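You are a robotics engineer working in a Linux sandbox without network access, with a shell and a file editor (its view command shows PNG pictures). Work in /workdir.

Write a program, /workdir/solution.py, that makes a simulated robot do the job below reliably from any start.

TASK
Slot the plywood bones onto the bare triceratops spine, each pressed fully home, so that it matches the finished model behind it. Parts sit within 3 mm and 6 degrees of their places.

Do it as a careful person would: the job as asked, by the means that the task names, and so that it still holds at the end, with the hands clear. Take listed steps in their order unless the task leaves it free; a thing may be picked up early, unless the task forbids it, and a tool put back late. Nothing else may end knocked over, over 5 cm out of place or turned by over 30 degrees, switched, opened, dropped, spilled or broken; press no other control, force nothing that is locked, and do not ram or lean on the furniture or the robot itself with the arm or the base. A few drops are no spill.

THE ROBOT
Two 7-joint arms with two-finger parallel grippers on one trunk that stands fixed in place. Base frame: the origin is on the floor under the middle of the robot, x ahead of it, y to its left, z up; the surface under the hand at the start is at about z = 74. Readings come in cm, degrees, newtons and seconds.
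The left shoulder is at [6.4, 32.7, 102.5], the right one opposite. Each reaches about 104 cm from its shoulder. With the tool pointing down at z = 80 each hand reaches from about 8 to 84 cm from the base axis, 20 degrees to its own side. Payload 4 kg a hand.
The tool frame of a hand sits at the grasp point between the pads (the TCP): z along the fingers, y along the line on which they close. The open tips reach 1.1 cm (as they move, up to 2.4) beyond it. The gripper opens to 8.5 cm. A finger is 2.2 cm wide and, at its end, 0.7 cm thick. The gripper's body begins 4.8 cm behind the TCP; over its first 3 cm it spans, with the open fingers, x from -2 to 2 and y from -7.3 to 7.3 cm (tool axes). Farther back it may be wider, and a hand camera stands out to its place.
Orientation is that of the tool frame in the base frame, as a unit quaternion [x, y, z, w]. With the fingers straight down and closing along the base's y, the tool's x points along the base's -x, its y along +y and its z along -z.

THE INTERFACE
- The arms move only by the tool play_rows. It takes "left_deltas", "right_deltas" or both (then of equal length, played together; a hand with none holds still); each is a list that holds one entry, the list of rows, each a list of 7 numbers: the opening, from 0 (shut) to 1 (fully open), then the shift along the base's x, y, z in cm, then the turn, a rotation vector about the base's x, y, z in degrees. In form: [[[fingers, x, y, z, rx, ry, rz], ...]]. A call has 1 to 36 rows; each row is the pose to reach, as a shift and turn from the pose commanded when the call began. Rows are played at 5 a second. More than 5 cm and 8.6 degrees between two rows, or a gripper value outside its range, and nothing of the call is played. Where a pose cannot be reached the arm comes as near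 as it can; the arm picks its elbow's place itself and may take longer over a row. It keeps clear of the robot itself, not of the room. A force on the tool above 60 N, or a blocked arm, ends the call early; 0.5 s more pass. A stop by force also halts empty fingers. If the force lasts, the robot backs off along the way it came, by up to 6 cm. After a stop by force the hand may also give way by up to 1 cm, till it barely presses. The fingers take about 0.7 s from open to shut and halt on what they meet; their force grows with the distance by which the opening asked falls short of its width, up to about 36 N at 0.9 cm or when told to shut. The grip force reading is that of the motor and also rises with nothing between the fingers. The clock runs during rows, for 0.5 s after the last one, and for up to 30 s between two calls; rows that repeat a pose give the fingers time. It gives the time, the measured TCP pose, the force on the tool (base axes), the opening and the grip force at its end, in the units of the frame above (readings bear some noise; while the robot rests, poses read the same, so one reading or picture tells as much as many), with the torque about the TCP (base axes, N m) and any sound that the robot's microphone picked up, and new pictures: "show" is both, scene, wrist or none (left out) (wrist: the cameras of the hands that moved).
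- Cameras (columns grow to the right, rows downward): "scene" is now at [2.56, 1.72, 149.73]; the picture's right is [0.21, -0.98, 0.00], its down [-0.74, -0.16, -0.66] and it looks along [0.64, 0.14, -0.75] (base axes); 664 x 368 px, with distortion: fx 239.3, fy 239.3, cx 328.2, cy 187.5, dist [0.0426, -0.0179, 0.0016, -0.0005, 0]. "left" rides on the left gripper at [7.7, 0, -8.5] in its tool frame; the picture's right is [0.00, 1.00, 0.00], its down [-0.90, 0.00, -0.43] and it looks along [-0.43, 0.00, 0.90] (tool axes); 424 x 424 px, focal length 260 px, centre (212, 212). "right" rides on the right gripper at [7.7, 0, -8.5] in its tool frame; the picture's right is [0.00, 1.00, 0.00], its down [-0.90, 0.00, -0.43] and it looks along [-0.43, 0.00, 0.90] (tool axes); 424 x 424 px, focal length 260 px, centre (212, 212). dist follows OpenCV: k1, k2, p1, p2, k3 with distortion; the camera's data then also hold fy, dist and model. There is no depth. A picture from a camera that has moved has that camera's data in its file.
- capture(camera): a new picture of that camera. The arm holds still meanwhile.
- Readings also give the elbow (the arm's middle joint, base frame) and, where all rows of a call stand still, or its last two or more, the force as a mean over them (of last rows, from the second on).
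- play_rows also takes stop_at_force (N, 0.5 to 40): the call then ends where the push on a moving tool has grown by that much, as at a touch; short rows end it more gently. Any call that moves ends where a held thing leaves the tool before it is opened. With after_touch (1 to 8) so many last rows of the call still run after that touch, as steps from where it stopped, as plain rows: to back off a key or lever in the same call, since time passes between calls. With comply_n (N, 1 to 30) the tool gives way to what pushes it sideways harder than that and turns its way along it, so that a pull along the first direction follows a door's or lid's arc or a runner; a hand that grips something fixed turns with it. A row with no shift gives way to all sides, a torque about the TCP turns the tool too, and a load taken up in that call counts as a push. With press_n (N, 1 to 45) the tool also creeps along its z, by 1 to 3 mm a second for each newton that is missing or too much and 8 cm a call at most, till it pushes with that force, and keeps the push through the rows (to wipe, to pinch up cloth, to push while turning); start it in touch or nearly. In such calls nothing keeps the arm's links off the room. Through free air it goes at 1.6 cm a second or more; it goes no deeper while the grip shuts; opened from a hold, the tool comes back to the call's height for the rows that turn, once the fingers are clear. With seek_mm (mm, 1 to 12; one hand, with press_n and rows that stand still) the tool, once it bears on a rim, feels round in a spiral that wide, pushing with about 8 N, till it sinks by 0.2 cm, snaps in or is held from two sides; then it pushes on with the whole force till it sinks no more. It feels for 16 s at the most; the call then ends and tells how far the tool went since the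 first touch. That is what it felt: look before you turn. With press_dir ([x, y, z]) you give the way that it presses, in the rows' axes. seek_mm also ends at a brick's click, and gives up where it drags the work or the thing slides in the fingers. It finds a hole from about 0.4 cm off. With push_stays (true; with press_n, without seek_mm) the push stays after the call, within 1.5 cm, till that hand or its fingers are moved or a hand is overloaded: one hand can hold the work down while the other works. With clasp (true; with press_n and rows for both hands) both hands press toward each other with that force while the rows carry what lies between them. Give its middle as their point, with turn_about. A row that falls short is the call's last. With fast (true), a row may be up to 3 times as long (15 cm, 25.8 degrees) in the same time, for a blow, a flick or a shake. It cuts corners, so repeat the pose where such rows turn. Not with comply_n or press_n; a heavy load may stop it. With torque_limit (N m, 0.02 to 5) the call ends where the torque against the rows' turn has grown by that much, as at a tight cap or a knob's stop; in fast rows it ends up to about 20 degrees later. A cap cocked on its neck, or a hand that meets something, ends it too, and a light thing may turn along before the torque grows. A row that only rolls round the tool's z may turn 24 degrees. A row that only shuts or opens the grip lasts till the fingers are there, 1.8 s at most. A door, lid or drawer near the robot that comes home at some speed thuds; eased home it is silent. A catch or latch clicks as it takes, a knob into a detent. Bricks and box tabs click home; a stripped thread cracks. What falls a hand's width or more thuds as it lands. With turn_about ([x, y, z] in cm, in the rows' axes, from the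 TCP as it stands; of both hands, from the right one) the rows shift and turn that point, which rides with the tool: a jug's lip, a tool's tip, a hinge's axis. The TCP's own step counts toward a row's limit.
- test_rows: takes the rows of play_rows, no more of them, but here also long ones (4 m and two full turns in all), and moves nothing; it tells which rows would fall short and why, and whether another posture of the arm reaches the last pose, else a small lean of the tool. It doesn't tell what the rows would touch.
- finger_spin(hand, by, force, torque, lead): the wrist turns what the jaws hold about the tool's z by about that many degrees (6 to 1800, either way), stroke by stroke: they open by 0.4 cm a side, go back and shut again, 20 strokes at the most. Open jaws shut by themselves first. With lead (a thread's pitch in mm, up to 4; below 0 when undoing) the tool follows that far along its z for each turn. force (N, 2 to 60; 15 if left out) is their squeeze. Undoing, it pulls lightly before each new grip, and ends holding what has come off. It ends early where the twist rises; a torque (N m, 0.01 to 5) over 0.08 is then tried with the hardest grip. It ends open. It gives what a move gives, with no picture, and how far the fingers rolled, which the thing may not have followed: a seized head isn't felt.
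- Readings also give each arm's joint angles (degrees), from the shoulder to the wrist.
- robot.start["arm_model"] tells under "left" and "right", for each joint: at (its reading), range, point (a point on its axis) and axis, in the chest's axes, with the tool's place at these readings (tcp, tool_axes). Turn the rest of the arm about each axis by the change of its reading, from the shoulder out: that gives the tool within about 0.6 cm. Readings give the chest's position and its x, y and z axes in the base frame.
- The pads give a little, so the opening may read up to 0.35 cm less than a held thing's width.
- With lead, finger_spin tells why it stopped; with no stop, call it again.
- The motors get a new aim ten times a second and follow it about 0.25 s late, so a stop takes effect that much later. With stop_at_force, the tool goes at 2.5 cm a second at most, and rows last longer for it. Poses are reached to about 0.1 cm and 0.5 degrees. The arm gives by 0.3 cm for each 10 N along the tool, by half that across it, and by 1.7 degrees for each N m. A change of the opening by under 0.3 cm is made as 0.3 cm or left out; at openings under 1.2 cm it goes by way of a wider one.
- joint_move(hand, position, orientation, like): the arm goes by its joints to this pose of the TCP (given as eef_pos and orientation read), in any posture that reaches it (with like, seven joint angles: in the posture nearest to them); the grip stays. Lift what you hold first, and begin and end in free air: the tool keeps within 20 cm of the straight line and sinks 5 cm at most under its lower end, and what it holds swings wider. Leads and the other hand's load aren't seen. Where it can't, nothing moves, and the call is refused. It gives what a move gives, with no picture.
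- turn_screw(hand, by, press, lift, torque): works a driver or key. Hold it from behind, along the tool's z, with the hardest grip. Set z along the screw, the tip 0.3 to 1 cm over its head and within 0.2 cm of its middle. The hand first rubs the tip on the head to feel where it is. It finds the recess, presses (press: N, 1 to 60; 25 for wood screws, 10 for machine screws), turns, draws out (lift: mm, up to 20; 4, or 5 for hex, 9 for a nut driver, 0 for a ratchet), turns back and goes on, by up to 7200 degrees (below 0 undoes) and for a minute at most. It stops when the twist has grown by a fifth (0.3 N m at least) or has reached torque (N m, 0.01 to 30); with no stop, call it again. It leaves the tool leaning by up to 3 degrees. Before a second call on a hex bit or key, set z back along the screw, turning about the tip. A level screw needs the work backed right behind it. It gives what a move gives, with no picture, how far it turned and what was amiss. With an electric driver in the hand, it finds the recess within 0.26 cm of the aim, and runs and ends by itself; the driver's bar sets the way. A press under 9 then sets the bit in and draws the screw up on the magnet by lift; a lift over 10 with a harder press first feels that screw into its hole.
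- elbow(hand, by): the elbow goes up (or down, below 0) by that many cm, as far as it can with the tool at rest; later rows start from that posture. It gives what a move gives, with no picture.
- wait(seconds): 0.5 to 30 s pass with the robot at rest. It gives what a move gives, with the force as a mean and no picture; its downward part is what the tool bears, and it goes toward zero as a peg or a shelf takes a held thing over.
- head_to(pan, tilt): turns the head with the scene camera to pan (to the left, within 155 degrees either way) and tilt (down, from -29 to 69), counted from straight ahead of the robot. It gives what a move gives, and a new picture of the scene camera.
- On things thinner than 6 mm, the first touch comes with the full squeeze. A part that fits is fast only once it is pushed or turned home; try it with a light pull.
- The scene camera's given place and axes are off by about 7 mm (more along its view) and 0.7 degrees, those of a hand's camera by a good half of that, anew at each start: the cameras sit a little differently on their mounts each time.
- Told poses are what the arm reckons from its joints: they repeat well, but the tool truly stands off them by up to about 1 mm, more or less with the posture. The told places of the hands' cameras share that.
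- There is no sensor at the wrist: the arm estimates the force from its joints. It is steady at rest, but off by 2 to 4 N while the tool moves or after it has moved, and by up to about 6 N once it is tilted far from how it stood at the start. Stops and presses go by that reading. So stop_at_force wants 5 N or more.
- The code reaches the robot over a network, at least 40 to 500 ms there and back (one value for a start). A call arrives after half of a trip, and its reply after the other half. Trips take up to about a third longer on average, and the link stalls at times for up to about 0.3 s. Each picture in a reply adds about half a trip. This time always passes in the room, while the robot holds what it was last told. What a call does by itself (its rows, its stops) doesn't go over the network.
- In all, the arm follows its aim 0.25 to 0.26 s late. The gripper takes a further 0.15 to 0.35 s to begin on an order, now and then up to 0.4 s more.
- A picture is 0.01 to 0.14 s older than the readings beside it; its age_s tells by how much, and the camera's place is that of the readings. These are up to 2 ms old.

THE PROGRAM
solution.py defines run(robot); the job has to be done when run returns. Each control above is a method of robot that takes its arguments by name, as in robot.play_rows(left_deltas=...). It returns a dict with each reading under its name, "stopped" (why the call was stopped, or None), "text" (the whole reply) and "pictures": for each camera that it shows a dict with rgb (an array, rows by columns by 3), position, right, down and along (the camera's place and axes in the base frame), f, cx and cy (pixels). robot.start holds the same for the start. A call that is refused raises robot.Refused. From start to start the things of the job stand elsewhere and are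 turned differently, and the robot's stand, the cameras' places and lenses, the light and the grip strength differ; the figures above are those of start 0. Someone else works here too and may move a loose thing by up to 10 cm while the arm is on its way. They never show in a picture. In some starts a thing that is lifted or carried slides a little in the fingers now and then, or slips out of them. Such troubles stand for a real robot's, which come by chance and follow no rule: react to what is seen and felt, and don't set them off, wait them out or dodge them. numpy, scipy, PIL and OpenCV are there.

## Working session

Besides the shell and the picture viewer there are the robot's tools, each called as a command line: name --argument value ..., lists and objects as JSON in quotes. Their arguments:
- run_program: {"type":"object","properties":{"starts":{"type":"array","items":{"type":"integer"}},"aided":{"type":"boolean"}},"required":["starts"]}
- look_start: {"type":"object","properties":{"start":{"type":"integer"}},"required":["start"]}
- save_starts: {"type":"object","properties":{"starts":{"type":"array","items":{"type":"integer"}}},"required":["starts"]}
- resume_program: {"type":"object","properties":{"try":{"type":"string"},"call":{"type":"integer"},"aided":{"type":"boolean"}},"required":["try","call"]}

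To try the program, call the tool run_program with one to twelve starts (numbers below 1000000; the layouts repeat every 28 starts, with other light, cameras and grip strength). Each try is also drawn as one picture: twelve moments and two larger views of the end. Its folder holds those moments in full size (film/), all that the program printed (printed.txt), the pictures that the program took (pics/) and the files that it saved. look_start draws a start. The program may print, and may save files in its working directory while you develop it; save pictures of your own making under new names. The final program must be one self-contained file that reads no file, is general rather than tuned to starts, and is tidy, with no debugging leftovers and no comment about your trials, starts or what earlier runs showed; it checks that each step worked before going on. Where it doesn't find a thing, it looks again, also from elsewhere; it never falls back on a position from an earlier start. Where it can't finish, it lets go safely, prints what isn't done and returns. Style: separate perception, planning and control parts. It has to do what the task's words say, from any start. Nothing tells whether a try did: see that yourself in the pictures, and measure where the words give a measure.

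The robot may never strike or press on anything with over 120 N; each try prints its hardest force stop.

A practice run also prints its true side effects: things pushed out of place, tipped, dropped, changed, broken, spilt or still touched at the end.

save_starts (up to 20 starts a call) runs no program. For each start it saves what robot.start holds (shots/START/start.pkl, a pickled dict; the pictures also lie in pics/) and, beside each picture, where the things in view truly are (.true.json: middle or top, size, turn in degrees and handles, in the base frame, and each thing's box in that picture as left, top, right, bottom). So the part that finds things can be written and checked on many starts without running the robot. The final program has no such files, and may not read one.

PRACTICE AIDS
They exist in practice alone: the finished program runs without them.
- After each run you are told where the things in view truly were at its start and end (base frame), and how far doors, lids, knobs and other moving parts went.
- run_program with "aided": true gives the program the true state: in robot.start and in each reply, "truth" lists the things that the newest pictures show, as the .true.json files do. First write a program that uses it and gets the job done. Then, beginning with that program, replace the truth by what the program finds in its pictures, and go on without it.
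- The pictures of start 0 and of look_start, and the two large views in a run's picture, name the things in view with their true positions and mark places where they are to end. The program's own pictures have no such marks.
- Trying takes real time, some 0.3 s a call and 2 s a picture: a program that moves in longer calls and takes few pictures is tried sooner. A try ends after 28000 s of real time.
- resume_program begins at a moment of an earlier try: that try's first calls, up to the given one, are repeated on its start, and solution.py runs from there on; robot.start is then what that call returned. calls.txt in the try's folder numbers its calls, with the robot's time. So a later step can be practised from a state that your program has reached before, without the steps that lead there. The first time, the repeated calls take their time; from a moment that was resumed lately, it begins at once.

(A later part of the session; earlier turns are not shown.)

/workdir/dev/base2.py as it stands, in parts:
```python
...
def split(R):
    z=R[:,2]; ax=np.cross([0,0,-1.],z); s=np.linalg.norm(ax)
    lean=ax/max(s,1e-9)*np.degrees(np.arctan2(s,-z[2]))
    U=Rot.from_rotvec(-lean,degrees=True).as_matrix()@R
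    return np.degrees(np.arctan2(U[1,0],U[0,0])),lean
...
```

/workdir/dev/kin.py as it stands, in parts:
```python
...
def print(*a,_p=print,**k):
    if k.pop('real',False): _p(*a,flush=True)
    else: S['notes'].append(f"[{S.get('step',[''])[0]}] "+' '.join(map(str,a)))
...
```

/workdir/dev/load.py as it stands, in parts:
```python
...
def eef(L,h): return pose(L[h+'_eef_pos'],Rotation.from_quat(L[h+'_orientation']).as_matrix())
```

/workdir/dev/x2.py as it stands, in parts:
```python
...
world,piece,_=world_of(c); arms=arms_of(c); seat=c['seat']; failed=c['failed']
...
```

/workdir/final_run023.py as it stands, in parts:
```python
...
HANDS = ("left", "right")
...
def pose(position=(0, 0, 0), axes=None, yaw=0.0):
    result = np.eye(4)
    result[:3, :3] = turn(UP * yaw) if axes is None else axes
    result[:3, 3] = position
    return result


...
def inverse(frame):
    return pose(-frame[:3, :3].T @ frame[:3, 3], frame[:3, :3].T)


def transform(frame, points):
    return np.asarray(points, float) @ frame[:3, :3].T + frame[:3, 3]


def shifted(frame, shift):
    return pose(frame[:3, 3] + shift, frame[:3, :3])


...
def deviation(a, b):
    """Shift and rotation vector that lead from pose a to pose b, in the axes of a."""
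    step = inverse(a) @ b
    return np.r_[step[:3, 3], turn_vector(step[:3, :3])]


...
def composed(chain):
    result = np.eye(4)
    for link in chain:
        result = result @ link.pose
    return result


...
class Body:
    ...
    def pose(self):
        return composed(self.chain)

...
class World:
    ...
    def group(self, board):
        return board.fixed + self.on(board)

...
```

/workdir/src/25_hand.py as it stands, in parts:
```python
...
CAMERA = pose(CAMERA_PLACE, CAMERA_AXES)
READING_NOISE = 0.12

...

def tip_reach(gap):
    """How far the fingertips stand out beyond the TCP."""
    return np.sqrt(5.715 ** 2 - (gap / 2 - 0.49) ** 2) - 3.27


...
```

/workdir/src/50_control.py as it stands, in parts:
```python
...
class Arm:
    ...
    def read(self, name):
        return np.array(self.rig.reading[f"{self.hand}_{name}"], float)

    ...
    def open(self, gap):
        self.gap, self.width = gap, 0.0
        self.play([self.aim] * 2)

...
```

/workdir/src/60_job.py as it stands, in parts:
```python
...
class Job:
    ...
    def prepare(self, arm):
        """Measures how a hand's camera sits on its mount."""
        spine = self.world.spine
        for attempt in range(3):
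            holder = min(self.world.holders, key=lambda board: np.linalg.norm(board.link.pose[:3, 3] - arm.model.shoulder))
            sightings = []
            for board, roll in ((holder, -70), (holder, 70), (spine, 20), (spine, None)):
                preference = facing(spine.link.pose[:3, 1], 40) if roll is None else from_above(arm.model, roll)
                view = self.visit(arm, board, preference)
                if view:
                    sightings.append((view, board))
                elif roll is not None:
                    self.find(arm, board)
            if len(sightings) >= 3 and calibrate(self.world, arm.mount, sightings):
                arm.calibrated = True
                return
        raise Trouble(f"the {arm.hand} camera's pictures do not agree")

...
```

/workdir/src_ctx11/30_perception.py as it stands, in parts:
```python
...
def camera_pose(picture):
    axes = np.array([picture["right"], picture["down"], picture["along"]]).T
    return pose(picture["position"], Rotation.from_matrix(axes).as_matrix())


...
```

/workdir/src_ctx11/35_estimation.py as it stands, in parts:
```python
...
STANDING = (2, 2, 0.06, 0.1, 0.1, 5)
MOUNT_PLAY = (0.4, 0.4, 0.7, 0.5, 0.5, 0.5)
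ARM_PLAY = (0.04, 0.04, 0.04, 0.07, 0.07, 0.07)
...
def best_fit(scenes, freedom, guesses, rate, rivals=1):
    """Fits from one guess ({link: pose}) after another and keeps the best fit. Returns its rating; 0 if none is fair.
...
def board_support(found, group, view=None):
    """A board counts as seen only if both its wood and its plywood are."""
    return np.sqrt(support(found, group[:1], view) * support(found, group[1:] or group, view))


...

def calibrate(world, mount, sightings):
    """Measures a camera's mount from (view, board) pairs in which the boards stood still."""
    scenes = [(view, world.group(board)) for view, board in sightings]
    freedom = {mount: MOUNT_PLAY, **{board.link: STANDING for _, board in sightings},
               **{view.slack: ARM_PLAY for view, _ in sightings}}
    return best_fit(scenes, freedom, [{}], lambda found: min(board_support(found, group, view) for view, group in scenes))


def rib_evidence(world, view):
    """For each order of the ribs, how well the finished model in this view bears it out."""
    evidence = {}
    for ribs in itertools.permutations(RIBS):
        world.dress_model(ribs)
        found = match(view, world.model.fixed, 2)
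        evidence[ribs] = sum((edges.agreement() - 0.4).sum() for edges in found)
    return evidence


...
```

```bash
cd /workdir && head -120 runs/034_start1012/trace.txt; ls runs/034_start1012/pics | head -40; sed -n 80,200p dev/debug.py
```

```text
> get_ready 
  > straighten  left
    #1 t2 l 4r [ 51.02  18.77 104.96] F [ 0.6  0.5 -0.8] gap 8.51 [-9, 29, -44, 76, 20, 83, 146] 
    #2 t10 l 0rjoint_move [ 35.36  52.07 104.98] F [-0.3  0.1 -0.7] gap 8.51 [-30, 6, 4, 99, 0, 75, 1] 
  > straighten  right
    #3 t18 r 0rjoint_move [ 35.34 -52.06 104.99] F [2.2 1.3 0.4] gap 8.51 [-34, 6, -1, 99, 0, 75, 0] 
  > overview 
    #4 head_to {'pan': 0, 'tilt': 50}
    > survey   0.1
      bone holder [53. 22. 74.] -130.0
      leg holder [ 58. -35.  74.] -85.0 ERR [-0.5  0.8] -3.0
      spine [64.44 -9.15 74.  ] 15.0 ERR [-0.16  1.15] 3.0
      finished model [101.24  -3.48  83.  ] -115.0
  > prepare  left
    > visit  left bone holder 
      #5 t23 l 10r [55.62 26.47 95.64] F [ 0.8 -1.1 -0.5] gap 8.51 [5, 30, -5, 83, 3, 66, -70] 
      #6 capture {'camera': 'left'}
      > locate  bone holder  
        fit [0.72 0.72] slack [-0.01 -0.06  0.33 -0.11  0.02  0.01]
        bone holder [52.95 21.68 74.  ] -129.9 ERR [0.25 1.08] 0.1
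    > visit  left bone holder 
      #7 t30 l 20r [53.05 16.95 95.62] F [-0.3  0.4  0.8] gap 8.51 [-5, 36, -40, 83, 23, 70, 45] 
      #8 t31 l 3r [52.87 16.47 95.64] F [ 0.4  0.9 -0.4] gap 8.51 [-5, 36, -42, 83, 24, 70, 50] 
      #9 capture {'camera': 'left'}
      > locate  bone holder  
        fit [0.11 0.68] slack [-0.03 -0.04  0.42 -0.22 -0.08 -0.02]
        bone holder [53.2  19.65 74.  ] -129.8 ERR [ 0.5  -0.95] 0.2
    > visit  left spine 
      #10 t36 l 10r [ 58.65 -13.97  98.6 ] F [ 1.4  0.9 -0.3] gap 8.51 [40, 49, -26, 51, 41, 72, 11] 
      #11 capture {'camera': 'left'}
      > locate  spine  
        fit [0.15 0.85 0.34] slack [ 0.07 -0.08  0.64 -0.35  0.11  0.22]
        spine [ 65.28 -11.02  74.01] 11.4 ERR [ 0.68 -0.72] -0.6
    > visit  left spine 
      #12 t43 l 20r [66.54  0.33 96.22] F [ 0.5  0.6 -1. ] gap 8.51 [12, 51, -19, 49, -5, 71, -87] 
      #13 t45 l 4r [67.12  1.36 95.97] F [ 1.8  0.2 -0.8] gap 8.51 [11, 53, -18, 47, -8, 73, -94] 
      #14 capture {'camera': 'left'}
      > locate  spine  
        fit [0.15 0.67 0.23] slack [ 0.    0.02 -0.15 -0.24 -0.13 -0.16]
        spine [64.64 -9.12 74.  ] 11.8 ERR [0.04 1.18] -0.2
    > calibrate   
      fit [0.07] slack [0. 0. 0. 0. 0. 0.] [0. 0. 0. 0. 0. 0.] [0. 0. 0. 0. 0. 0.] [0. 0. 0. 0. 0. 0.]
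      mount [0. 0. 0. 0. 0. 0.]
      bone holder [53.2  19.65 74.  ] -129.8 ERR [ 0.5  -0.95] 0.2
      spine [64.64 -9.12 74.  ] 11.8 ERR [0.04 1.18] -0.2
    > visit  left bone holder 
      #15 t52 l 8r [55.74 24.29 95.74] F [ 1.1 -1.4 -1. ] gap 8.51 [1, 32, -14, 82, 8, 68, -77] 
      #16 capture {'camera': 'left'}
      > locate  bone holder  
        fit [0.1  0.71] slack [-0.02 -0.06  0.34 -0.14  0.03  0.02]
        bone holder [52.94 21.73 74.  ] -129.8 ERR [0.24 1.13] 0.2
    > visit  left bone holder 
      #17 t59 l 20r [53.03 16.87 95.67] F [-0.4 -0.6 -0.1] gap 8.51 [-9, 39, -50, 82, 30, 73, 40] 
      #18 t61 l 3r [52.89 16.49 95.76] F [-0.1  0.8 -0.6] gap 8.51 [-10, 39, -52, 82, 31, 73, 46] 
      #19 capture {'camera': 'left'}
      > locate  bone holder  
        fit [0.1  0.69] slack [-0.03 -0.04  0.44 -0.19 -0.07 -0.02]
        bone holder [53.2  19.67 74.  ] -129.8 ERR [ 0.5  -0.93] 0.2
    > visit  left spine 
      #20 t66 l 10r [ 58.79 -13.99  98.61] F [-1.6  2.2 -1.3] gap 8.51 [36, 51, -36, 50, 49, 75, 8] 
      #21 capture {'camera': 'left'}
      > locate  spine  
        fit [0.17 0.84 0.32] slack [ 0.06 -0.08  0.63 -0.33  0.12  0.21]
        spine [ 65.3  -11.06  74.01] 11.4 ERR [ 0.7  -0.76] -0.6
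    > visit  left spine 
      #22 t72 l 20r [66.54  0.3  96.21] F [1.3 0.7 0.7] gap 8.51 [10, 53, -28, 48, 2, 72, -90] 
      #23 t74 l 4r [67.21  1.37 96.02] F [-0.4  0.6  0.7] gap 8.51 [8, 54, -26, 46, -1, 74, -98] 
      #24 capture {'camera': 'left'}
      > locate  spine  
        fit [0.18 0.67 0.23] slack [-0.01  0.03 -0.1  -0.28 -0.09 -0.11]
        spine [64.61 -9.21 74.  ] 11.8 ERR [0.01 1.09] -0.2
    > calibrate   
      fit [0.06] slack [0. 0. 0. 0. 0. 0.] [0. 0. 0. 0. 0. 0.] [0. 0. 0. 0. 0. 0.] [0. 0. 0. 0. 0. 0.]
      mount [0. 0. 0. 0. 0. 0.]
      bone holder [53.2  19.67 74.  ] -129.8 ERR [ 0.5  -0.93] 0.2
      spine [64.61 -9.21 74.  ] 11.8 ERR [0.01 1.09] -0.2
    > visit  left bone holder 
      #25 t81 l 8r [55.71 24.29 95.7 ] F [-1.1  1.4  0. ] gap 8.51 [-5, 33, -24, 81, 14, 69, -81] 
      #26 capture {'camera': 'left'}
      > locate  bone holder  
        fit [0.1  0.71] slack [-0.01 -0.05  0.35 -0.15 -0.01 -0.  ]
        bone holder [52.94 21.68 74.  ] -129.9 ERR [0.24 1.08] 0.1
    > visit  left bone holder 
      #27 t89 l 23r [52.77 16.46 95.7 ] F [-0.5  0.5 -1.2] gap 8.51 [-13, 43, -61, 82, 38, 77, 40] 
      #28 capture {'camera': 'left'}
      > locate  bone holder  
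        fit [0.09 0.67] slack [-0.03 -0.04  0.43 -0.16 -0.06 -0.02]
        bone holder [53.23 19.62 74.  ] -129.8 ERR [ 0.53 -0.98] 0.2
    > visit  left spine 
      #29 t94 l 10r [ 58.78 -14.08  98.59] F [-0.1  0.1 -0.6] gap 8.51 [34, 53, -43, 50, 55, 77, 6] 
      #30 capture {'camera': 'left'}
      > locate  spine  
        fit [0.19 0.85 0.35] slack [ 0.06 -0.09  0.64 -0.32  0.1   0.21]
        spine [ 65.31 -11.05  74.01] 11.4 ERR [ 0.71 -0.75] -0.6
    > visit  left spine 
      #31 t101 l 20r [66.57  0.27 96.25] F [ 0.3 -0.4 -1.5] gap 8.51 [6, 55, -39, 48, 13, 72, -95] 
      #32 t103 l 4r [67.15  1.41 96.03] F [-1.   0.3  0.7] gap 8.51 [5, 56, -38, 45, 10, 74, -102] 
      #33 capture {'camera': 'left'}
      > locate  spine  
        fit [0.18 0.68 0.24] slack [-0.01  0.02 -0.13 -0.28 -0.14 -0.16]
        spine [64.6  -9.15 74.  ] 11.8 ERR [0.   1.15] -0.2
    > calibrate   
      fit [0.06] slack [0. 0. 0. 0. 0. 0.] [0. 0. 0. 0. 0. 0.] [0. 0. 0. 0. 0. 0.] [0. 0. 0. 0. 0. 0.]
      mount [0. 0. 0. 0. 0. 0.]
      bone holder [53.23 19.62 74.  ] -129.8 ERR [ 0.53 -0.98] 0.2
      spine [64.6  -9.15 74.  ] 11.8 ERR [0.   1.15] -0.2
    TROUBLE the left camera's pictures do not agree
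  TROUBLE the left camera's pictures do not agree
PRINT getting ready: the left camera's pictures do not agree
> recover 
  > get_clear  left
  > get_clear  right
  > untwist 
> get_ready 
  > straighten  left
    #34 t109 l 5r [ 67.14   1.41 105.04] F [ 0.9 -0.5 -0.4] gap 8.51 [9, 55, -37, 29, 8, 90, -103] 
    #35 t115 l 0rjoint_move [ 35.27  52.06 104.98] F [-1.   1.9 -0.3] gap 8.51 [-35, 6, -2, 99, 0, 74, 0] 
  > straighten  right
    #36 t116 r 0rjoint_move [ 35.34 -52.05 104.99] F [1.2 0.2 1.5] gap 8.51 [-34, 6, -1, 99, 0, 75, 0] 
  > overview 
000_left.json
000_left.png
000_right.json
000_right.png
000_scene.json
000_scene.png
006_scene.json
006_scene.png
008_left.json
008_left.png
012_left.json
012_left.png
015_left.json
015_left.png
019_left.json
019_left.png
022_left.json
022_left.png
026_left.json
026_left.png
029_left.json
029_left.png
033_left.json
033_left.png
036_left.json
036_left.png
039_left.json
039_left.png
041_left.json
041_left.png
046_left.json
046_left.png
052_scene.json
052_scene.png
054_left.json
054_left.png
057_left.json
057_left.png
059_left.json
059_left.png
            _say(f"#{_STATE['n']} t{r['t']:.0f} {h[0]} {n}r" + name * (n == 0), np.array(r[h + "_eef_pos"]), "F", np.array(r[h + "_contact_force"]), "gap", r[h + "_finger_gap"],
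                 np.round(r[h + "_joint angles"]).astype(int).tolist(), "STOP " + str(r["stopped"]) if r["stopped"] else "", *heard)
    else:
        _say(f"#{_STATE['n']} {name}", k if name != "test_rows" else r["text"], *heard)
    return r


Rig.call = _logged_call
_best_fit = best_fit


def best_fit(scenes, freedom, guesses, rate, *more):
    ratings = []

    def rated(found):
        ratings.append(rate(found))
        return ratings[-1]
    r = _best_fit(scenes, freedom, guesses, rated, *more)
    _say("fit", np.round(ratings, 2), "slack", *[deviation(np.eye(4), v.slack.pose) for v, _ in scenes if v.slack in freedom])
    _STATE["scenes"] = scenes
    if _STATE.get("hook"):
        _STATE["hook"](scenes, ratings)
    return r


def _board(b):
    p = b.link.pose
    c = transform(p, (-0.575, 0, 0)) if b.name in ("spine", "finished model") else p[:3, 3]
    true = [t for t in _STATE.get("now") or [] if t["name"].endswith(b.name)]
    extra = ("ERR", c[:2] - true[0]["centre"][:2], round(wrapped(bearing(p[:, 0]) - true[0]["yaw"]), 1)) if true else ()
    _say(b.name, c, round(bearing(p[:, 0]), 1), *extra)


def _after_gauge(r, world, piece, own, other):
    _board(world.spine)
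    job = _STATE["job"]
    _say("grip", deviation(_STATE["grip"], piece.link.pose), "mounted", *[deviation(b.seat, b.link.pose)[3:].round(1) for b in world.on(world.spine)[:2]])
    _say("piece off seat", deviation(job.home(piece) @ piece.link.pose @ pose(slot_end(piece.kind)), piece.pose @ pose(slot_end(piece.kind))))


def _after_pick(r, job, step):
    piece = step.piece
    if piece.carrier in job.arms:
        grasp = inverse(piece.link.pose)
        _STATE["grip"] = piece.link.pose.copy()
        _say("holds", piece.kind, piece.carrier.hand, "tilt", round(np.degrees(np.arccos(-grasp[2, 2]))), "tool in piece", grasp[:3, 3], "pad", round(pad_area(piece.plate, grasp), 1))


def _true(piece):
    true = [t for t in _STATE.get("now") or [] if t["name"].endswith(piece.kind)]
    if not true:
        return "no truth"
    t = min(true, key=lambda t: np.linalg.norm(piece.middle - t["centre"]))
    return f"ERR {piece.middle - t['centre']} tilt {np.degrees(np.arccos(piece.pose[2, 2])):.0f}/{t.get('tilt')}"


def _grasp(g):
    return f"{'face' if g.width == PLY else 'edge'} w{g.width:.1f} wk{g.weakness:.1f} at {g.tool[:3, 3]} fwd {g.tool[:3, 2]}"


def _after_held(r, world, piece, views, by_faces):
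    _say("in hand", deviation(_STATE["grip"], piece.link.pose), _true(piece))
    _STATE["grip"] = piece.link.pose.copy()


_G = globals()
_view_init, _locate_stray, _plan_pickup, _CASES = View.__init__, locate_stray, plan_pickup, []


def _keeping_init(self, picture, mount):
    _view_init(self, picture, mount)
    self._picture, self._truth = picture, _STATE.get("now")


def _case(what, w, piece, **more):
    true = {}
    _CASES.append(dict(what=what, n=_STATE["n"], boards={b.name: b.link.pose.copy() for b in w.boards}, table=w.table_top, index=w.pieces.index(piece),
                       pieces=[(p.kind, getattr(p.carrier, "name", None) or p.carrier.hand, p.link.pose.copy(), p.seat) for p in w.pieces], **more))
    _pickle.dump(_CASES, open(_STATE.get("folder", ".") + "/cases.pkl", "wb"))


def locate_stray(world, piece, clues, lost_at, usual):
    r = _locate_stray(world, piece, clues, lost_at, usual)
    _case("stray", world, piece, lost_at=lost_at, usual=usual, rating=r,
          views=[dict(picture=c.view._picture, mount=c.view.chain[1].pose, mask=c.view.mask, truth=c.view._truth) for c in clues])
    return r


def plan_pickup(world, arms, piece, seat, failed):
    _case("pickup", world, piece, seat=seat, failed=list(failed))
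    return _plan_pickup(world, arms, piece, seat, failed)


View.__init__ = _keeping_init
_wrap(_G, "locate", lambda r, w, b, *a: _board(b))
_wrap(_G, "survey", lambda r, w, *v: [_board(b) for b in w.boards])
_wrap(_G, "calibrate", lambda r, w, m, s: (_say("mount", deviation(np.eye(4), m.pose)), [_board(b) for b in {b for _, b in s}]))
_wrap(_G, "rib_evidence", lambda r, *a: _say({"".join(x[0] for x in k): round(v) for k, v in r.items()}))
_wrap(_G, "gauge", _after_gauge)
_wrap(_G, "gauge_spin")
_wrap(_G, "gauge_seated", lambda r, w, p, v: _say("seated", deviation(p.seat, p.link.pose)))
_wrap(Job, "take", _after_pick)
_wrap(Job, "pick_up", _after_pick)
_wrap(Job, "hand_over", lambda r, job, piece, *a: _STATE.update(grip=piece.link.pose.copy()))
_wrap(_G, "gauge_held", _after_held)
_wrap(_G, "locate_stray", lambda r, w, p, *a: _say(f"stray {r:.2f}", p.middle, "normal", p.pose[:3, 1], _true(p)))
_wrap(_G, "plan_pickup", lambda r, *a: r and _say(r.arm.hand, f"cost {r.cost:.1f}", _grasp(r.grasp), "dir", r.tool[:3, 2], "in", r.entry, "out", r.leave))
_relay_plan = Relay.plan


def _logged_plan(self, arm, held, *a, **k):
    r = _relay_plan(self, arm, held, *a, **k)
    if not a:
        _say(f"relay {r[0]:.1f}", r[1] and _grasp(r[1]), *[(r[2] @ g.tool)[:3, 2] for g in (held, r[1]) if r[1]])
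    return r


Relay.plan = _logged_plan
for _n in [n for n in vars(Job) if not n.startswith("_") and n not in ("take", "pick_up", "hand_over", "measure", "run", "partner", "home", "look", "travel",
                                                                    "park", "can_seat", "carrier_of", "look_at", "persist", "press")]:
    _wrap(Job, _n)
```

View /workdir/runs/034_start1012/film.png

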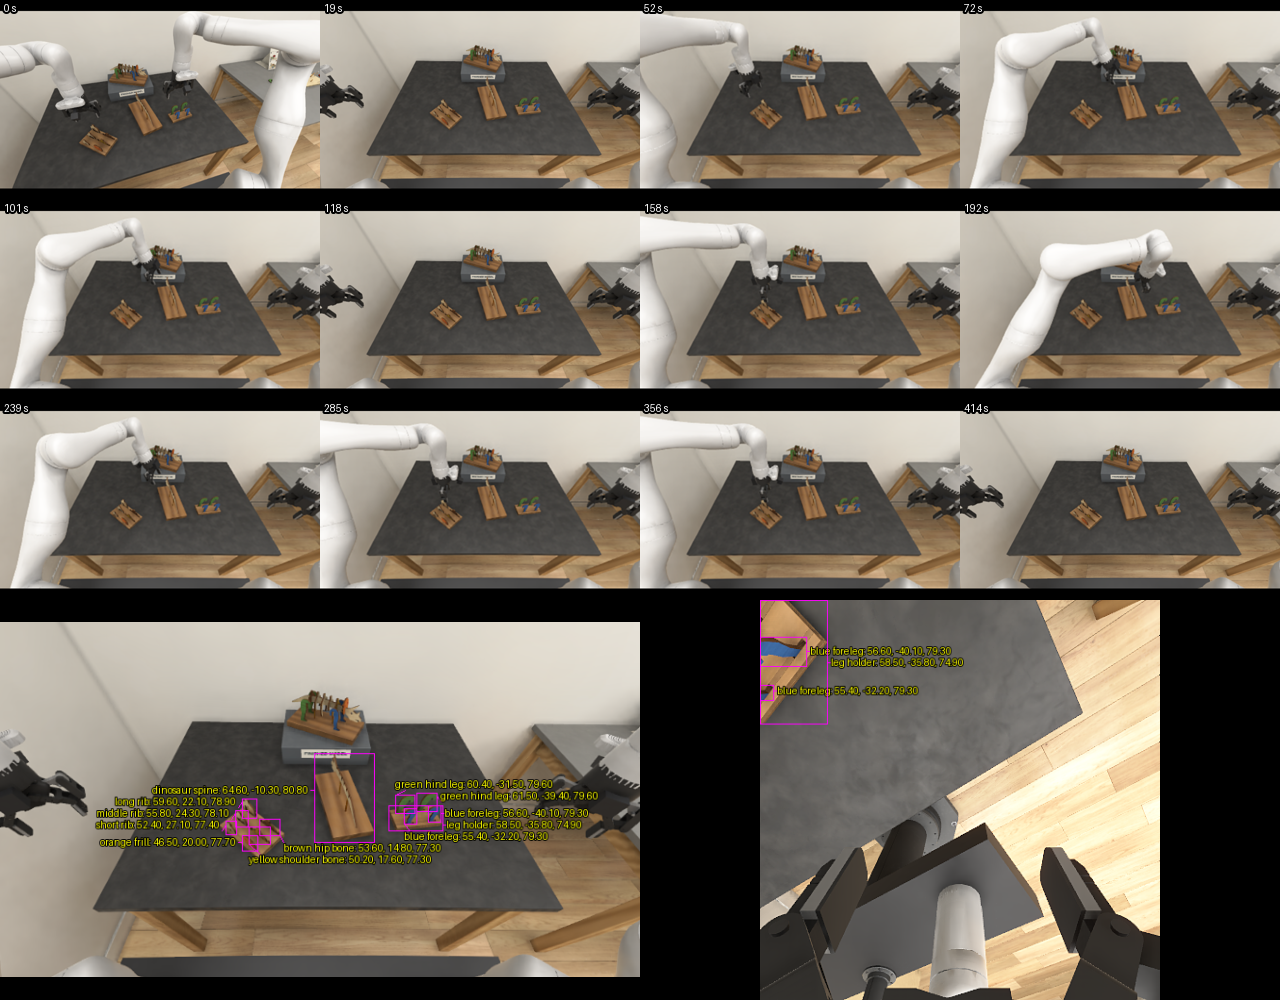

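```bash
cd /workdir && export OMP_NUM_THREADS=1 OPENBLAS_NUM_THREADS=1 && sed -n 140,325p src/30_perception.py; cat dev/replay.py; cat > dev/b3.py <<'E'
import pickle,glob,sys,os
exec(open('/workdir/dev/load.py').read())
np.set_printoptions(precision=3)
for s in list(range(1000,1020))+[164,167,24]:
    d=pickle.load(open(f'shots/{s}/start.pkl','rb')); line=f'{s:4d}'
    if s==1000: print([k for k in d if 'chest' in k or 'head' in k])
    for h in HANDS:
        p=d['pictures'][h]; dev=camera_pose(p)[:3,3]-(eef(d,h)@CAMERA)[:3,3]
        line+=f"  {h} world {dev}"
    print(line, d['chest position'], d['chest axes'][0])
E
python3 dev/b3.py
```

```text
def paint(view, bodies, labels, span):
    """The rendered faces in the colours that the picture has there.

    While the poses are rough, narrow faces take their colour from the boards' tops instead.
    """
    height, width = view.mask.shape
    painted = np.zeros_like(view.rgb)
    tops = [FACES * index + 1 + TOP_FACE for index, body in enumerate(bodies) if body.plate.colour == "wood"]
    on_top = np.isin(labels[1::FINE, 1::FINE], tops) & (view.mask > 0)
    wood = np.median(view.rgb[on_top], 0) if on_top.sum() > 50 else np.array([200.0, 150.0, 90.0])
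    for label in np.flatnonzero(np.bincount(labels[::FINE, ::FINE].ravel())):
        area = cv2.compare(labels, int(label), cv2.CMP_EQ)
        x, y, w, h = cv2.boundingRect(area)
        x0, y0 = max(x // FINE - 3, 0), max(y // FINE - 3, 0)
        x1, y1 = min((x + w) // FINE + 4, width), min((y + h) // FINE + 4, height)
        cover = cv2.resize(area[y0 * FINE:y1 * FINE, x0 * FINE:x1 * FINE], (x1 - x0, y1 - y0),
                           interpolation=cv2.INTER_AREA)
        cover = cv2.GaussianBlur(cover.astype(np.float32) / 255, (0, 0), 0.7)[..., None]
        window = np.s_[y0:y1, x0:x1]
        is_board = label and bodies[(label - 1) // FACES].plate.colour == "wood"
        if span > 20 and is_board and label not in tops:
            colour = wood * 0.75
        elif span > 20 and not is_board and label % FACES:
            colour = wood * (0.6, 0.48, 0.45)
        else:
            weight = cover ** 8 * view.mask[window][..., None] + 1e-9
            weighted = view.rgb[window] * weight
            mean = weighted.sum((0, 1)) / weight.sum()
            colour = (cv2.blur(weighted, (span, span)) + 0.02 * mean) / (cv2.blur(weight, (span, span)) + 0.02)[..., None]
        painted[window] += cover * colour
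    return painted


class Edges:
    """Points on the edges of one body, and where one view shows each along its normal."""

    def __init__(self, view, body, points, normals, aims, weights):
        self.view, self.body, self.normals, self.aims, self.weights = view, body, normals, aims, weights
        self.points = transform(inverse(body.pose), points)

    def misses(self):
        return (self.view.project(transform(self.body.pose, self.points)) * self.normals).sum(1) - self.aims

    def agreement(self):
        return self.weights * np.exp(-(self.misses() / 0.9) ** 2)

    def gradients(self, columns):
        """How the misses change with the links that have a place among the columns."""
        points, camera = transform(self.body.pose, self.points), self.view.pose
        seen = transform(inverse(camera), points)
        slope = np.c_[self.normals, -(self.normals * seen[:, :2] / seen[:, 2:]).sum(1)] * self.view.focal / seen[:, 2:]
        slope = slope @ camera[:3, :3].T
        result = np.zeros((len(points), len(columns), 6))
        for sign, chain in ((1, self.body.chain), (-1, self.view.chain)):
            for depth, link in enumerate(chain):
                if link in columns:
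                    frame = composed(chain[:depth + 1])
                    twist = np.radians(np.cross(points - frame[:3, 3], slope))
                    result[:, columns[link]] += sign * np.c_[slope @ frame[:3, :3], twist @ frame[:3, :3]]
        return result.reshape(len(points), -1)


def match(view, bodies, reach):
    """Looks for each drawn edge in the picture, up to that many pixels to either side."""
    labels, nearness = render(view, bodies)
    drawn = paint(view, bodies, labels, 6 * reach + 1)
    coarse, square = labels[1::FINE, 1::FINE], np.ones((3, 3), np.uint8)
    gx, gy = (cv2.Sobel(drawn, cv2.CV_32F, *order) / 8 for order in ((1, 0), (0, 1)))
    xx, xy, yy = (gx * gx).sum(2), (gx * gy).sum(2), (gy * gy).sum(2)
    steepness = np.sqrt(xx + yy)
    ys, xs = np.nonzero((cv2.dilate(coarse, square) != cv2.erode(coarse, square)) & (view.mask > 0) & (steepness > 3))
    if len(xs) < 10:
        return []
    angle = 0.5 * np.arctan2(2 * xy[ys, xs], (xx - yy)[ys, xs])
    pixels, normals = np.c_[xs, ys], np.c_[np.cos(angle), np.sin(angle)]

    def across(image, offsets):
        at = (pixels[:, None] + normals[:, None] * np.asarray(offsets)[:, None]).astype(np.float32)
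        return cv2.remap(image, at[..., 0], at[..., 1], cv2.INTER_LINEAR, borderMode=cv2.BORDER_REPLICATE)

    before, at_edge, after = across(steepness, (-1, 0, 1)).T
    crest = (at_edge >= before) & (at_edge > after)
    if not crest.any():
        return []
    pixels, normals = pixels[crest], normals[crest]
    stride, half = max(0.5, reach / 6), 5
    steps = round(reach / stride)
    soft = [cv2.GaussianBlur(image, (0, 0), stride) if stride > 0.5 else image for image in (drawn, view.rgb)]
    wanted = across(soft[0], np.arange(-half, half + 1) * stride)
    wanted -= wanted.mean(1, keepdims=True)
    seen = across(soft[1], np.arange(-half - steps, half + steps + 1) * stride)
    seen = np.lib.stride_tricks.sliding_window_view(seen, 2 * half + 1, axis=1)
    seen = seen - seen.mean(-1, keepdims=True)
    wanted_power, seen_power = (wanted ** 2).sum((1, 2))[:, None] + 1, (seen ** 2).sum((2, 3)) + 1
    gain = np.clip(np.sqrt(seen_power / wanted_power), 0.6, 1.7)
    scores = 2 * np.einsum("nsck,nkc->ns", seen, wanted) / (seen_power / gain + wanted_power * gain)
    rows, best = np.arange(len(scores)), scores.argmax(1)
    within = (best > 0) & (best < 2 * steps)
    best = best.clip(1, 2 * steps - 1)
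    left, peak, right = (scores[rows, best + i] for i in (-1, 0, 1))
    shifts = stride * (best - steps + np.clip(0.5 * (right - left) / np.maximum(2 * peak - left - right, 1e-6), -0.5, 0.5))
    power = np.minimum(wanted_power[:, 0], seen_power[rows, best])
    weights = within * np.clip((peak - 0.7) / 0.25, 0, 1) * power / (power + 2000)

    around = np.array(list(itertools.product(range(-4, 5, 2), repeat=2)))
    fine = (pixels[:, None] * FINE + 1 + around).clip(0, np.array(labels.shape[::-1]) - 1)
    nearest = fine[rows, nearness[fine[..., 1], fine[..., 0]].argmax(1)]
    owners = (labels[nearest[:, 1], nearest[:, 0]].astype(int) - 1) // FACES
    depths = 1 / np.maximum(nearness[nearest[:, 1], nearest[:, 0]], 1e-3)
    points = transform(view.pose, np.c_[(pixels - view.centre) / view.focal, np.ones(len(rows))] * depths[:, None])
    aims = (pixels * normals).sum(1) + shifts
    return [Edges(view, body, *(values[owners == index] for values in (points, normals, aims, weights)))
            for index, body in enumerate(bodies) if (owners == index).any()]


def fit(scenes, freedom, reaches):
    """Adjusts links so that the bodies of each (view, bodies) lie on their edges in the picture.

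    freedom gives for each link how far it may be off: three shifts and three turns.
    """
    columns = {link: index for index, link in enumerate(freedom)}
    before = [link.pose.copy() for link in freedom]
    firmness = 1 / np.concatenate([np.maximum(spread, 1e-3) for spread in freedom.values()]) ** 2
    found = []
    for reach in reaches:
        found = [edges for view, bodies in scenes for edges in match(view, bodies, reach)]
        for _ in range(4):
            normal = np.diag(firmness)
            pull = np.concatenate([deviation(old, link.pose) for old, link in zip(before, freedom)]) * firmness
            for edges in found:
                misses, gradients = edges.misses(), edges.gradients(columns)
                weights = 0.1 * edges.weights / (1 + (misses / (0.25 * reach)) ** 2) ** 2
                normal += gradients.T @ (gradients * weights[:, None])
                pull += gradients.T @ (weights * misses)
            for link, step in zip(freedom, -np.linalg.solve(normal, pull).reshape(-1, 6)):
                link.pose = link.pose @ pose(step[:3], turn(step[3:]))
    return found


def support(found, bodies, view=None):
    """The share of these bodies' edges that the pictures bear out."""
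    values = [edges.agreement() for edges in found if edges.body in bodies and view in (None, edges.view)]
    return sum(value.sum() for value in values) / (sum(len(value) for value in values) + 15)


def colour_samples(bodies, frame):
    """Points that should show a certain colour, as (point in that frame, colour, weight)."""
    groups = {"wood": [], "surround": [], "ply": []}
    for body in bodies:
        plate, to_frame = body.plate, inverse(frame) @ body.pose
        if plate.colour == "wood":
            length, width, height = plate.high
            for x, y in itertools.product(np.linspace(-1, 1, 9) * (length - 0.7), np.linspace(-1, 1, 5) * (width - 0.7)):
                groups["wood"].append((transform(to_frame, (x, y, height)), "wood"))
            for share, side in itertools.product(np.linspace(-1, 1, 9), (-1, 1)):
                for x, y in ((share * length, side * (width + 1.8)), (side * (length + 1.8), share * width)):
                    groups["surround"].append((transform(to_frame, (x, y, height / 2)), "grey"))
        elif plate is not POST:
            groups["ply"] += [(transform(to_frame, (x, 0, z)), plate.colour) for x, z in plate.inner_points(1.1)]
    groups = [group for group in groups.values() if group]
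    return [(point, colour, 1 / len(group) / len(groups)) for group in groups for point, colour in group]


def search(view, samples, height, low, high, step, count=1):
    """The level poses within an area that best explain the colours, as (score, pose)."""
    pad = int(max(np.linalg.norm(point[:2]) for point, _, _ in samples) / step) + 2
    xs, ys = (np.arange(-pad, (high[i] - low[i]) / step + pad + 1) * step + low[i] for i in (0, 1))
    shape = len(xs) - 2 * pad, len(ys) - 2 * pad
    keys = [(round(point[2] / step) * step, colour) for point, colour, _ in samples]
    maps = {colour: view.likeness(colour) for colour in {colour for _, colour in keys}}
    layers = {(z, colour): view.sample(maps[colour], np.stack(np.broadcast_arrays(xs[:, None], ys, height + z), -1))
              for z, colour in set(keys)}
    points, yaws = np.array([point for point, _, _ in samples]), np.arange(0, 360, 5)
    scores = np.zeros((len(yaws), *shape), np.float32)
    for score, yaw in zip(scores, yaws):
        cells = np.round(transform(pose(yaw=yaw), points)[:, :2] / step).astype(int) + pad
        for (i, j), key, (_, _, weight) in zip(cells, keys, samples):
            score += weight * layers[key][i:i + shape[0], j:j + shape[1]]
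    results, apart = [], int(3 / step)
    for _ in range(count):
        k, i, j = np.unravel_index(scores.argmax(), scores.shape)
        results.append((float(scores[k, i, j]), pose((xs[i + pad], ys[j + pad], height), yaw=yaws[k])))
        scores[np.abs(wrapped(yaws - yaws[k])) < 40, max(i - apart, 0):i + apart + 1, max(j - apart, 0):j + apart + 1] = -1
    return results
"""python3 dev/replay.py RUN [pictures-from-call [to-call]]: runs the present source on a recorded try."""
import sys,pickle,glob,os
exec(open('/workdir/dev/load.py').read())
exec(compile(open('/workdir/dev/debug.py').read(),'debug','exec'))
for f in os.environ.get('ADD','').split(): exec(compile(open(f).read(),f,'exec'))
class Done(BaseException): pass
class Fake:
    class Refused(Exception): pass
        s.start,s.log=pickle.load(open(path+'/log.pkl','rb')); s.i=0
    def __getattr__(s,name):
        def f(**k):
            if s.i>=len(s.log) or s.i>=STOP: raise Done()
            n,kk,r=s.log[s.i]; s.i+=1
            if n!=name or set(k)!=set(kk): print('DIVERGED at',s.i,n,name,set(k),set(kk)); raise Done()
            if isinstance(r,str): raise s.Refused(r)
            return r
        return f
path=glob.glob(f'/workdir/runs/{sys.argv[1]}*')[0]
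FROM=int(sys.argv[2]) if len(sys.argv)>2 else 10**9; STOP=int(sys.argv[3]) if len(sys.argv)>3 else 10**9
IMS=[]
def hook(scenes,ratings):
    if _STATE['n']>=FROM:
        for v,b in scenes:
            im=overlay(v,b); cv2.putText(im,f"#{_STATE['n']} {max(ratings):.2f}",(10,50),0,1.6,(0,0,255),3); IMS.append(im)
_STATE['hook']=hook; _STATE['replay']=True; _STATE['folder']='/workdir/cases/'+path.split('/')[-1]; os.makedirs(_STATE['folder'],exist_ok=True)
if __name__=='__main__':
    try: run(Fake(path))
    except Done: pass
    if IMS: montage(IMS[:12],2 if len(IMS)<5 else 3,scale=.7 if len(IMS)<5 else .5)
['chest position', 'chest axes', 'head pan, tilt']
1000  left world [0.04 0.08 0.03]  right world [-0.04  0.07 -0.02] [0.0, -0.0, 102.49] [1.0, -0.0002, 0.0]
1001  left world [-0.08   0.077  0.03 ]  right world [-0.06  -0.025 -0.05 ] [-0.01, 0.01, 102.46] [1.0, -0.0002, 0.0]
1002  left world [0.05 0.08 0.02]  right world [-0.02  0.11 -0.02] [0.03, 0.0, 102.49] [1.0, -0.0002, 0.0]
1003  left world [0.07  0.025 0.03 ]  right world [ 0.043  0.094 -0.025] [-0.01, -0.02, 102.48] [1.0, -0.0002, 0.0]
1004  left world [ 0.01 -0.06  0.03]  right world [ 0.08 -0.04 -0.04] [-0.0, 0.01, 102.5] [1.0, -0.0002, 0.0]
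1005  left world [0.06 0.09 0.03]  right world [ 0.017  0.087 -0.045] [0.0, 0.0, 102.47] [1.0, 0.0, 0.0]
1006  left world [ 0.013 -0.102  0.035]  right world [ 0.05 -0.04  0.01] [0.0, 0.0, 102.47] [1.0, -0.0002, 0.0]
1007  left world [-0.083  0.038  0.055]  right world [-0.08 -0.06 -0.02] [0.0, 0.01, 102.48] [1.0, -0.0002, 0.0]
1008  left world [ 0.027 -0.085  0.015]  right world [ 0.05  -0.033 -0.03 ] [0.01, 0.0, 102.46] [1.0, -0.0002, 0.0]
1009  left world [ 0.09 -0.07  0.03]  right world [ 0.1   0.02 -0.05] [0.0, -0.01, 102.49] [1.0, -0.0002, 0.0]
1010  left world [0.   0.1  0.03]  right world [-0.06   0.067 -0.01 ] [-0.01, 0.01, 102.47] [1.0, -0.0002, 0.0]
1011  left world [0.11 0.03 0.02]  right world [0.03 0.08 0.  ] [-0.01, -0.02, 102.49] [1.0, 0.0, 0.0]
1012  left world [-0.14 -0.08 -0.07]  right world [ 0.077 -0.065 -0.005] [-0.0, -0.01, 102.47] [1.0, -0.0002, 0.0]
1013  left world [ 0.027 -0.099  0.025]  right world [ 0.097 -0.06  -0.015] [0.01, 0.0, 102.47] [1.0, 0.0, 0.0]
1014  left world [-0.073 -0.02   0.005]  right world [-0.01  -0.068 -0.04 ] [-0.0, 0.02, 102.48] [1.0, -0.0002, 0.0]
1015  left world [0.06 0.01 0.02]  right world [ 0.013  0.04  -0.045] [0.0, 0.01, 102.48] [1.0, 0.0, 0.0]
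1016  left world [0.06 0.05 0.03]  right world [ 0.12  0.1  -0.24] [0.01, 0.02, 102.49] [1.0, -0.0002, 0.0]
1017  left world [-0.09 -0.05  0.02]  right world [-0.033 -0.081 -0.025] [0.0, 0.01, 102.48] [1.0, -0.0002, 0.0]
1018  left world [-0.04  -0.105 -0.01 ]  right world [ 0.047 -0.1   -0.015] [-0.01, 0.02, 102.48] [1.0, -0.0002, 0.0]
1019  left world [0.007 0.112 0.015]  right world [-0.05   0.075 -0.02 ] [-0.0, -0.01, 102.48] [1.0, -0.0002, 0.0]
 164  left world [-0.02  -0.075  0.01 ]  right world [-0.17 -0.08 -0.08] [0.01, 0.03, 102.48] [1.0, 0.0, 0.0]
 167  left world [ 0.064 -0.007 -0.309]  right world [ 0.143 -0.02  -0.445] [-0.0, 0.01, 102.49] [1.0, -0.0002, 0.0]
  24  left world [ 0.09  -0.085 -0.1  ]  right world [ 0.137 -0.085 -0.185] [0.01, 0.01, 102.48] [1.0, -0.0002, 0.0]
```

```bash
cd /workdir && grep -H "^ *mount \[" runs/*/trace.txt | sed 's/runs\///; s/\/trace.txt: */ /' | awk '{k=$1; sub(/^[0-9]*_/,"",k); $1=""; print k, $0}' | sort -u | python3 -c "
import sys,numpy as np,re
rows=[]
for l in sys.stdin:
    v=np.array([float(x) for x in re.findall(r'-?\d+\.\d*',l.split('mount')[1])])
    if len(v)==6 and np.any(v): rows.append((l.split()[0],v))
A=np.array([v for _,v in rows]); print(len(A),A.std(0).round(2),np.abs(A).max(0))
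seen=set()
for n,v in sorted(rows,key=lambda r:-np.linalg.norm(r[1][:2]))[:25]: print(n,v)
print()
for n,v in sorted(rows,key=lambda r:-abs(r[1][2]))[:16]: print(n,v)
"; grep -h "^ *mount \[" runs/034*/trace.txt
```

```text
170 [0.23 0.24 0.59 0.22 0.21 0.2 ] [0.65 0.64 1.55 0.7  0.52 0.65]
start79 [-0.65  0.23 -0.5   0.22  0.   -0.1 ]
start117 [-0.64  0.09  0.1   0.1  -0.21 -0.03]
start74 [ 0.01 -0.64 -0.03 -0.08 -0.33  0.17]
start135 [ 0.6  -0.2   0.19 -0.16  0.18 -0.12]
start117 [-0.62  0.1   0.09  0.14 -0.25 -0.04]
start30 [-0.19  0.59  0.38  0.    0.29  0.17]
start135 [-0.59 -0.08 -0.74  0.1  -0.11 -0.49]
start119 [-0.46  0.36 -0.12  0.19  0.15 -0.14]
start71 [-0.38 -0.44  1.18 -0.09 -0.42  0.07]
start167 [ 0.17  0.54 -1.55 -0.13  0.17 -0.01]
start167 [ 0.14  0.54 -1.55 -0.16  0.23 -0.06]
start104 [-0.3   0.47  1.08 -0.27 -0.12  0.19]
start67 [-0.51  0.22  0.36  0.38  0.26 -0.16]
start85 [-0.21 -0.5   0.48  0.24 -0.07 -0.13]
start85 [-0.2  -0.5   0.45  0.24 -0.08 -0.07]
start87 [-0.37  0.34 -0.44 -0.03  0.02  0.09]
start59 [-0.24  0.42  0.59 -0.02  0.04  0.05]
start70 [-0.24  0.42  1.03 -0.27 -0.16  0.  ]
start88 [-0.19  0.44  0.07 -0.39  0.02  0.14]
start1016 [ 0.42  0.22 -1.29  0.1   0.15 -0.35]
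start57 [-0.28  0.38 -0.04  0.27  0.12 -0.02]
start118 [ 0.22  0.41  0.16  0.13  0.08 -0.08]
start33 [ 0.19  0.42  0.41  0.27  0.35 -0.03]
start60 [-0.45 -0.04 -1.21  0.02  0.01  0.32]
start73 [ 0.04  0.45  0.22 -0.43  0.15 -0.02]

start167 [ 0.14  0.54 -1.55 -0.16  0.23 -0.06]
start167 [ 0.17  0.54 -1.55 -0.13  0.17 -0.01]
start167 [ 0.03  0.04 -1.32 -0.43 -0.03 -0.33]
start167 [ 0.04  0.07 -1.31 -0.37 -0.05 -0.39]
start1016 [ 0.42  0.22 -1.29  0.1   0.15 -0.35]
start24 [-0.24 -0.04 -1.24 -0.09 -0.21 -0.01]
start60 [-0.45 -0.04 -1.21  0.02  0.01  0.32]
start113 [-0.32  0.2   1.18 -0.23  0.31  0.11]
start113 [-0.33  0.2   1.18 -0.23  0.33  0.14]
start71 [-0.38 -0.44  1.18 -0.09 -0.42  0.07]
start113 [-0.32  0.22  1.17 -0.2   0.3   0.13]
start126 [-0.27  0.21  1.17 -0.02  0.1   0.06]
start126 [-0.26  0.21  1.15  0.    0.1   0.04]
start84 [ 0.05 -0.25 -1.15 -0.03 -0.14  0.23]
start24 [-0.1  -0.12 -1.14  0.19  0.1   0.19]
start104 [-0.3   0.47  1.08 -0.27 -0.12  0.19]
      mount [0. 0. 0. 0. 0. 0.]
      mount [0. 0. 0. 0. 0. 0.]
      mount [0. 0. 0. 0. 0. 0.]
      mount [0. 0. 0. 0. 0. 0.]
      mount [0. 0. 0. 0. 0. 0.]
      mount [0. 0. 0. 0. 0. 0.]
      mount [0. 0. 0. 0. 0. 0.]
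      mount [0. 0. 0. 0. 0. 0.]
      mount [0. 0. 0. 0. 0. 0.]
      mount [0. 0. 0. 0. 0. 0.]
      mount [0. 0. 0. 0. 0. 0.]
      mount [0. 0. 0. 0. 0. 0.]
      mount [-0.17 -0.32  0.05  0.02  0.1   0.  ]
      mount [ 0.42  0.22 -1.29  0.1   0.15 -0.35]
      mount [ 0.04  0.07 -1.31 -0.37 -0.05 -0.39]
      mount [ 0.17  0.54 -1.55 -0.13  0.17 -0.01]
      mount [-0.1  -0.12 -1.14  0.19  0.1   0.19]
      mount [-0.24 -0.04 -1.24 -0.09 -0.21 -0.01]
```

```bash
cd /workdir && export OMP_NUM_THREADS=1 OPENBLAS_NUM_THREADS=1 && python3 - <<'E'
p='src/25_hand.py'
s=open(p).read()
old=s[s.index('READING_NOISE = 0.12'):s.index('def tip_reach')]
s=s.replace(old,'''READING_NOISE = np.array([0.15, 0.15, 0.12])


def camera_on_tool(tool, camera):
    """Where a hand's camera is told to sit on the tool: at its usual place, unless the told poses clearly differ."""
    shift = deviation(tool @ CAMERA, camera)[:3]
    return CAMERA @ pose(shift * (np.abs(shift) > READING_NOISE))


''')
open(p,'w').write(s)
p='src/35_estimation.py'
s=open(p).read()
old=s[s.index('def calibrate('):s.index('def rib_evidence')]
s=s.replace(old,'''def reconciled(mount, sightings):
    """A guess at a camera's shift on its mount, and at the boards' poses, on which all the sightings agree."""
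    boards = list(dict.fromkeys(board for _, board, _ in sightings))
    slopes, misses = [0.1 * np.eye(3, 3 + 2 * len(boards))], [np.zeros(3)]
    for view, board, place in sightings:
        camera = composed(view.chain[:2])
        slopes.append(np.hstack([camera[:3, :3]] + [-np.eye(3, 2) * (each is board) for each in boards]))
        misses.append(board.link.pose[:3, 3] - transform(camera @ inverse(view.pose), place[:3, 3]))
    shifts = np.linalg.lstsq(np.vstack(slopes), np.concatenate(misses), rcond=None)[0]
    moved = {board.link: shifted(board.link.pose, (*shift, 0)) for board, shift in zip(boards, shifts[3:].reshape(-1, 2))}
    return {mount: mount.pose @ pose(shifts[:3]), **moved}


def calibrate(world, mount, sightings):
    """Measures a camera's mount from sightings of boards that stood still: (view, board, its pose by that view)."""
    scenes = [(view, world.group(board)) for view, board, _ in sightings]
    freedom = {mount: MOUNT_PLAY, **{board.link: STANDING for _, board, _ in sightings},
               **{view.slack: ARM_PLAY for view, _ in scenes}}
    return best_fit(scenes, freedom, [{}, reconciled(mount, sightings)],
                    lambda found: min(board_support(found, group, view) for view, group in scenes))


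''')
open(p,'w').write(s)
p='src/60_job.py'
s=open(p).read()
s=s.replace("sightings.append((view, board))","sightings.append((view, board, board.link.pose))")
open(p,'w').write(s)
p='dev/debug.py'
s=open(p).read()
s=s.replace("for b in {b for _, b in s}]","for b in {b for _, b, _ in s}]")
open(p,'w').write(s)
E
python3 dev/replay.py 034_start1012 14 16 | tail -20
```

```text
        fit [0.14 0.85 0.34] slack [ 0.07 -0.08  0.63 -0.35  0.11  0.22]
        spine [ 65.28 -11.02  74.01] 11.4 ERR [ 0.68 -0.72] -0.6
    > visit  left spine 
      #12 t43 l 20r [66.54  0.33 96.22] F [ 0.5  0.6 -1. ] gap 8.51 [12, 51, -19, 49, -5, 71, -87] 
      #13 t45 l 4r [67.12  1.36 95.97] F [ 1.8  0.2 -0.8] gap 8.51 [11, 53, -18, 47, -8, 73, -94] 
      #14 capture {'camera': 'left'}
      > locate  spine  
        fit [0.12 0.67 0.23] slack [ 0.01  0.03 -0.18 -0.22 -0.11 -0.13]
        spine [64.65 -9.13 74.  ] 11.7 ERR [0.05 1.17] -0.3
    > calibrate   
      fit [0.07 0.67] slack [ 0.    0.01  0.   -0.02  0.01 -0.  ] [-0.01  0.01  0.01 -0.01 -0.01  0.  ] [ 0.01 -0.02 -0.    0.02  0.02 -0.  ] [-0.   -0.01 -0.02  0.01 -0.02  0.  ]
      mount [ 0.42  0.7   0.77 -0.39 -0.07  0.02]
      bone holder [52.77 20.59 74.02] -129.9 ERR [ 0.07 -0.01] 0.1
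      spine [ 64.79 -10.36  74.  ] 11.6 ERR [ 0.19 -0.06] -0.4
      = 0.6663102329141048 cpu 5.3
    = None cpu 14.3
  > prepare  right
    > visit  right leg holder 
DIVERGED at 15 play_rows play_rows {'right_deltas'} {'left_deltas'}
done 0 CPU 16 calls 14 t 44.8
```

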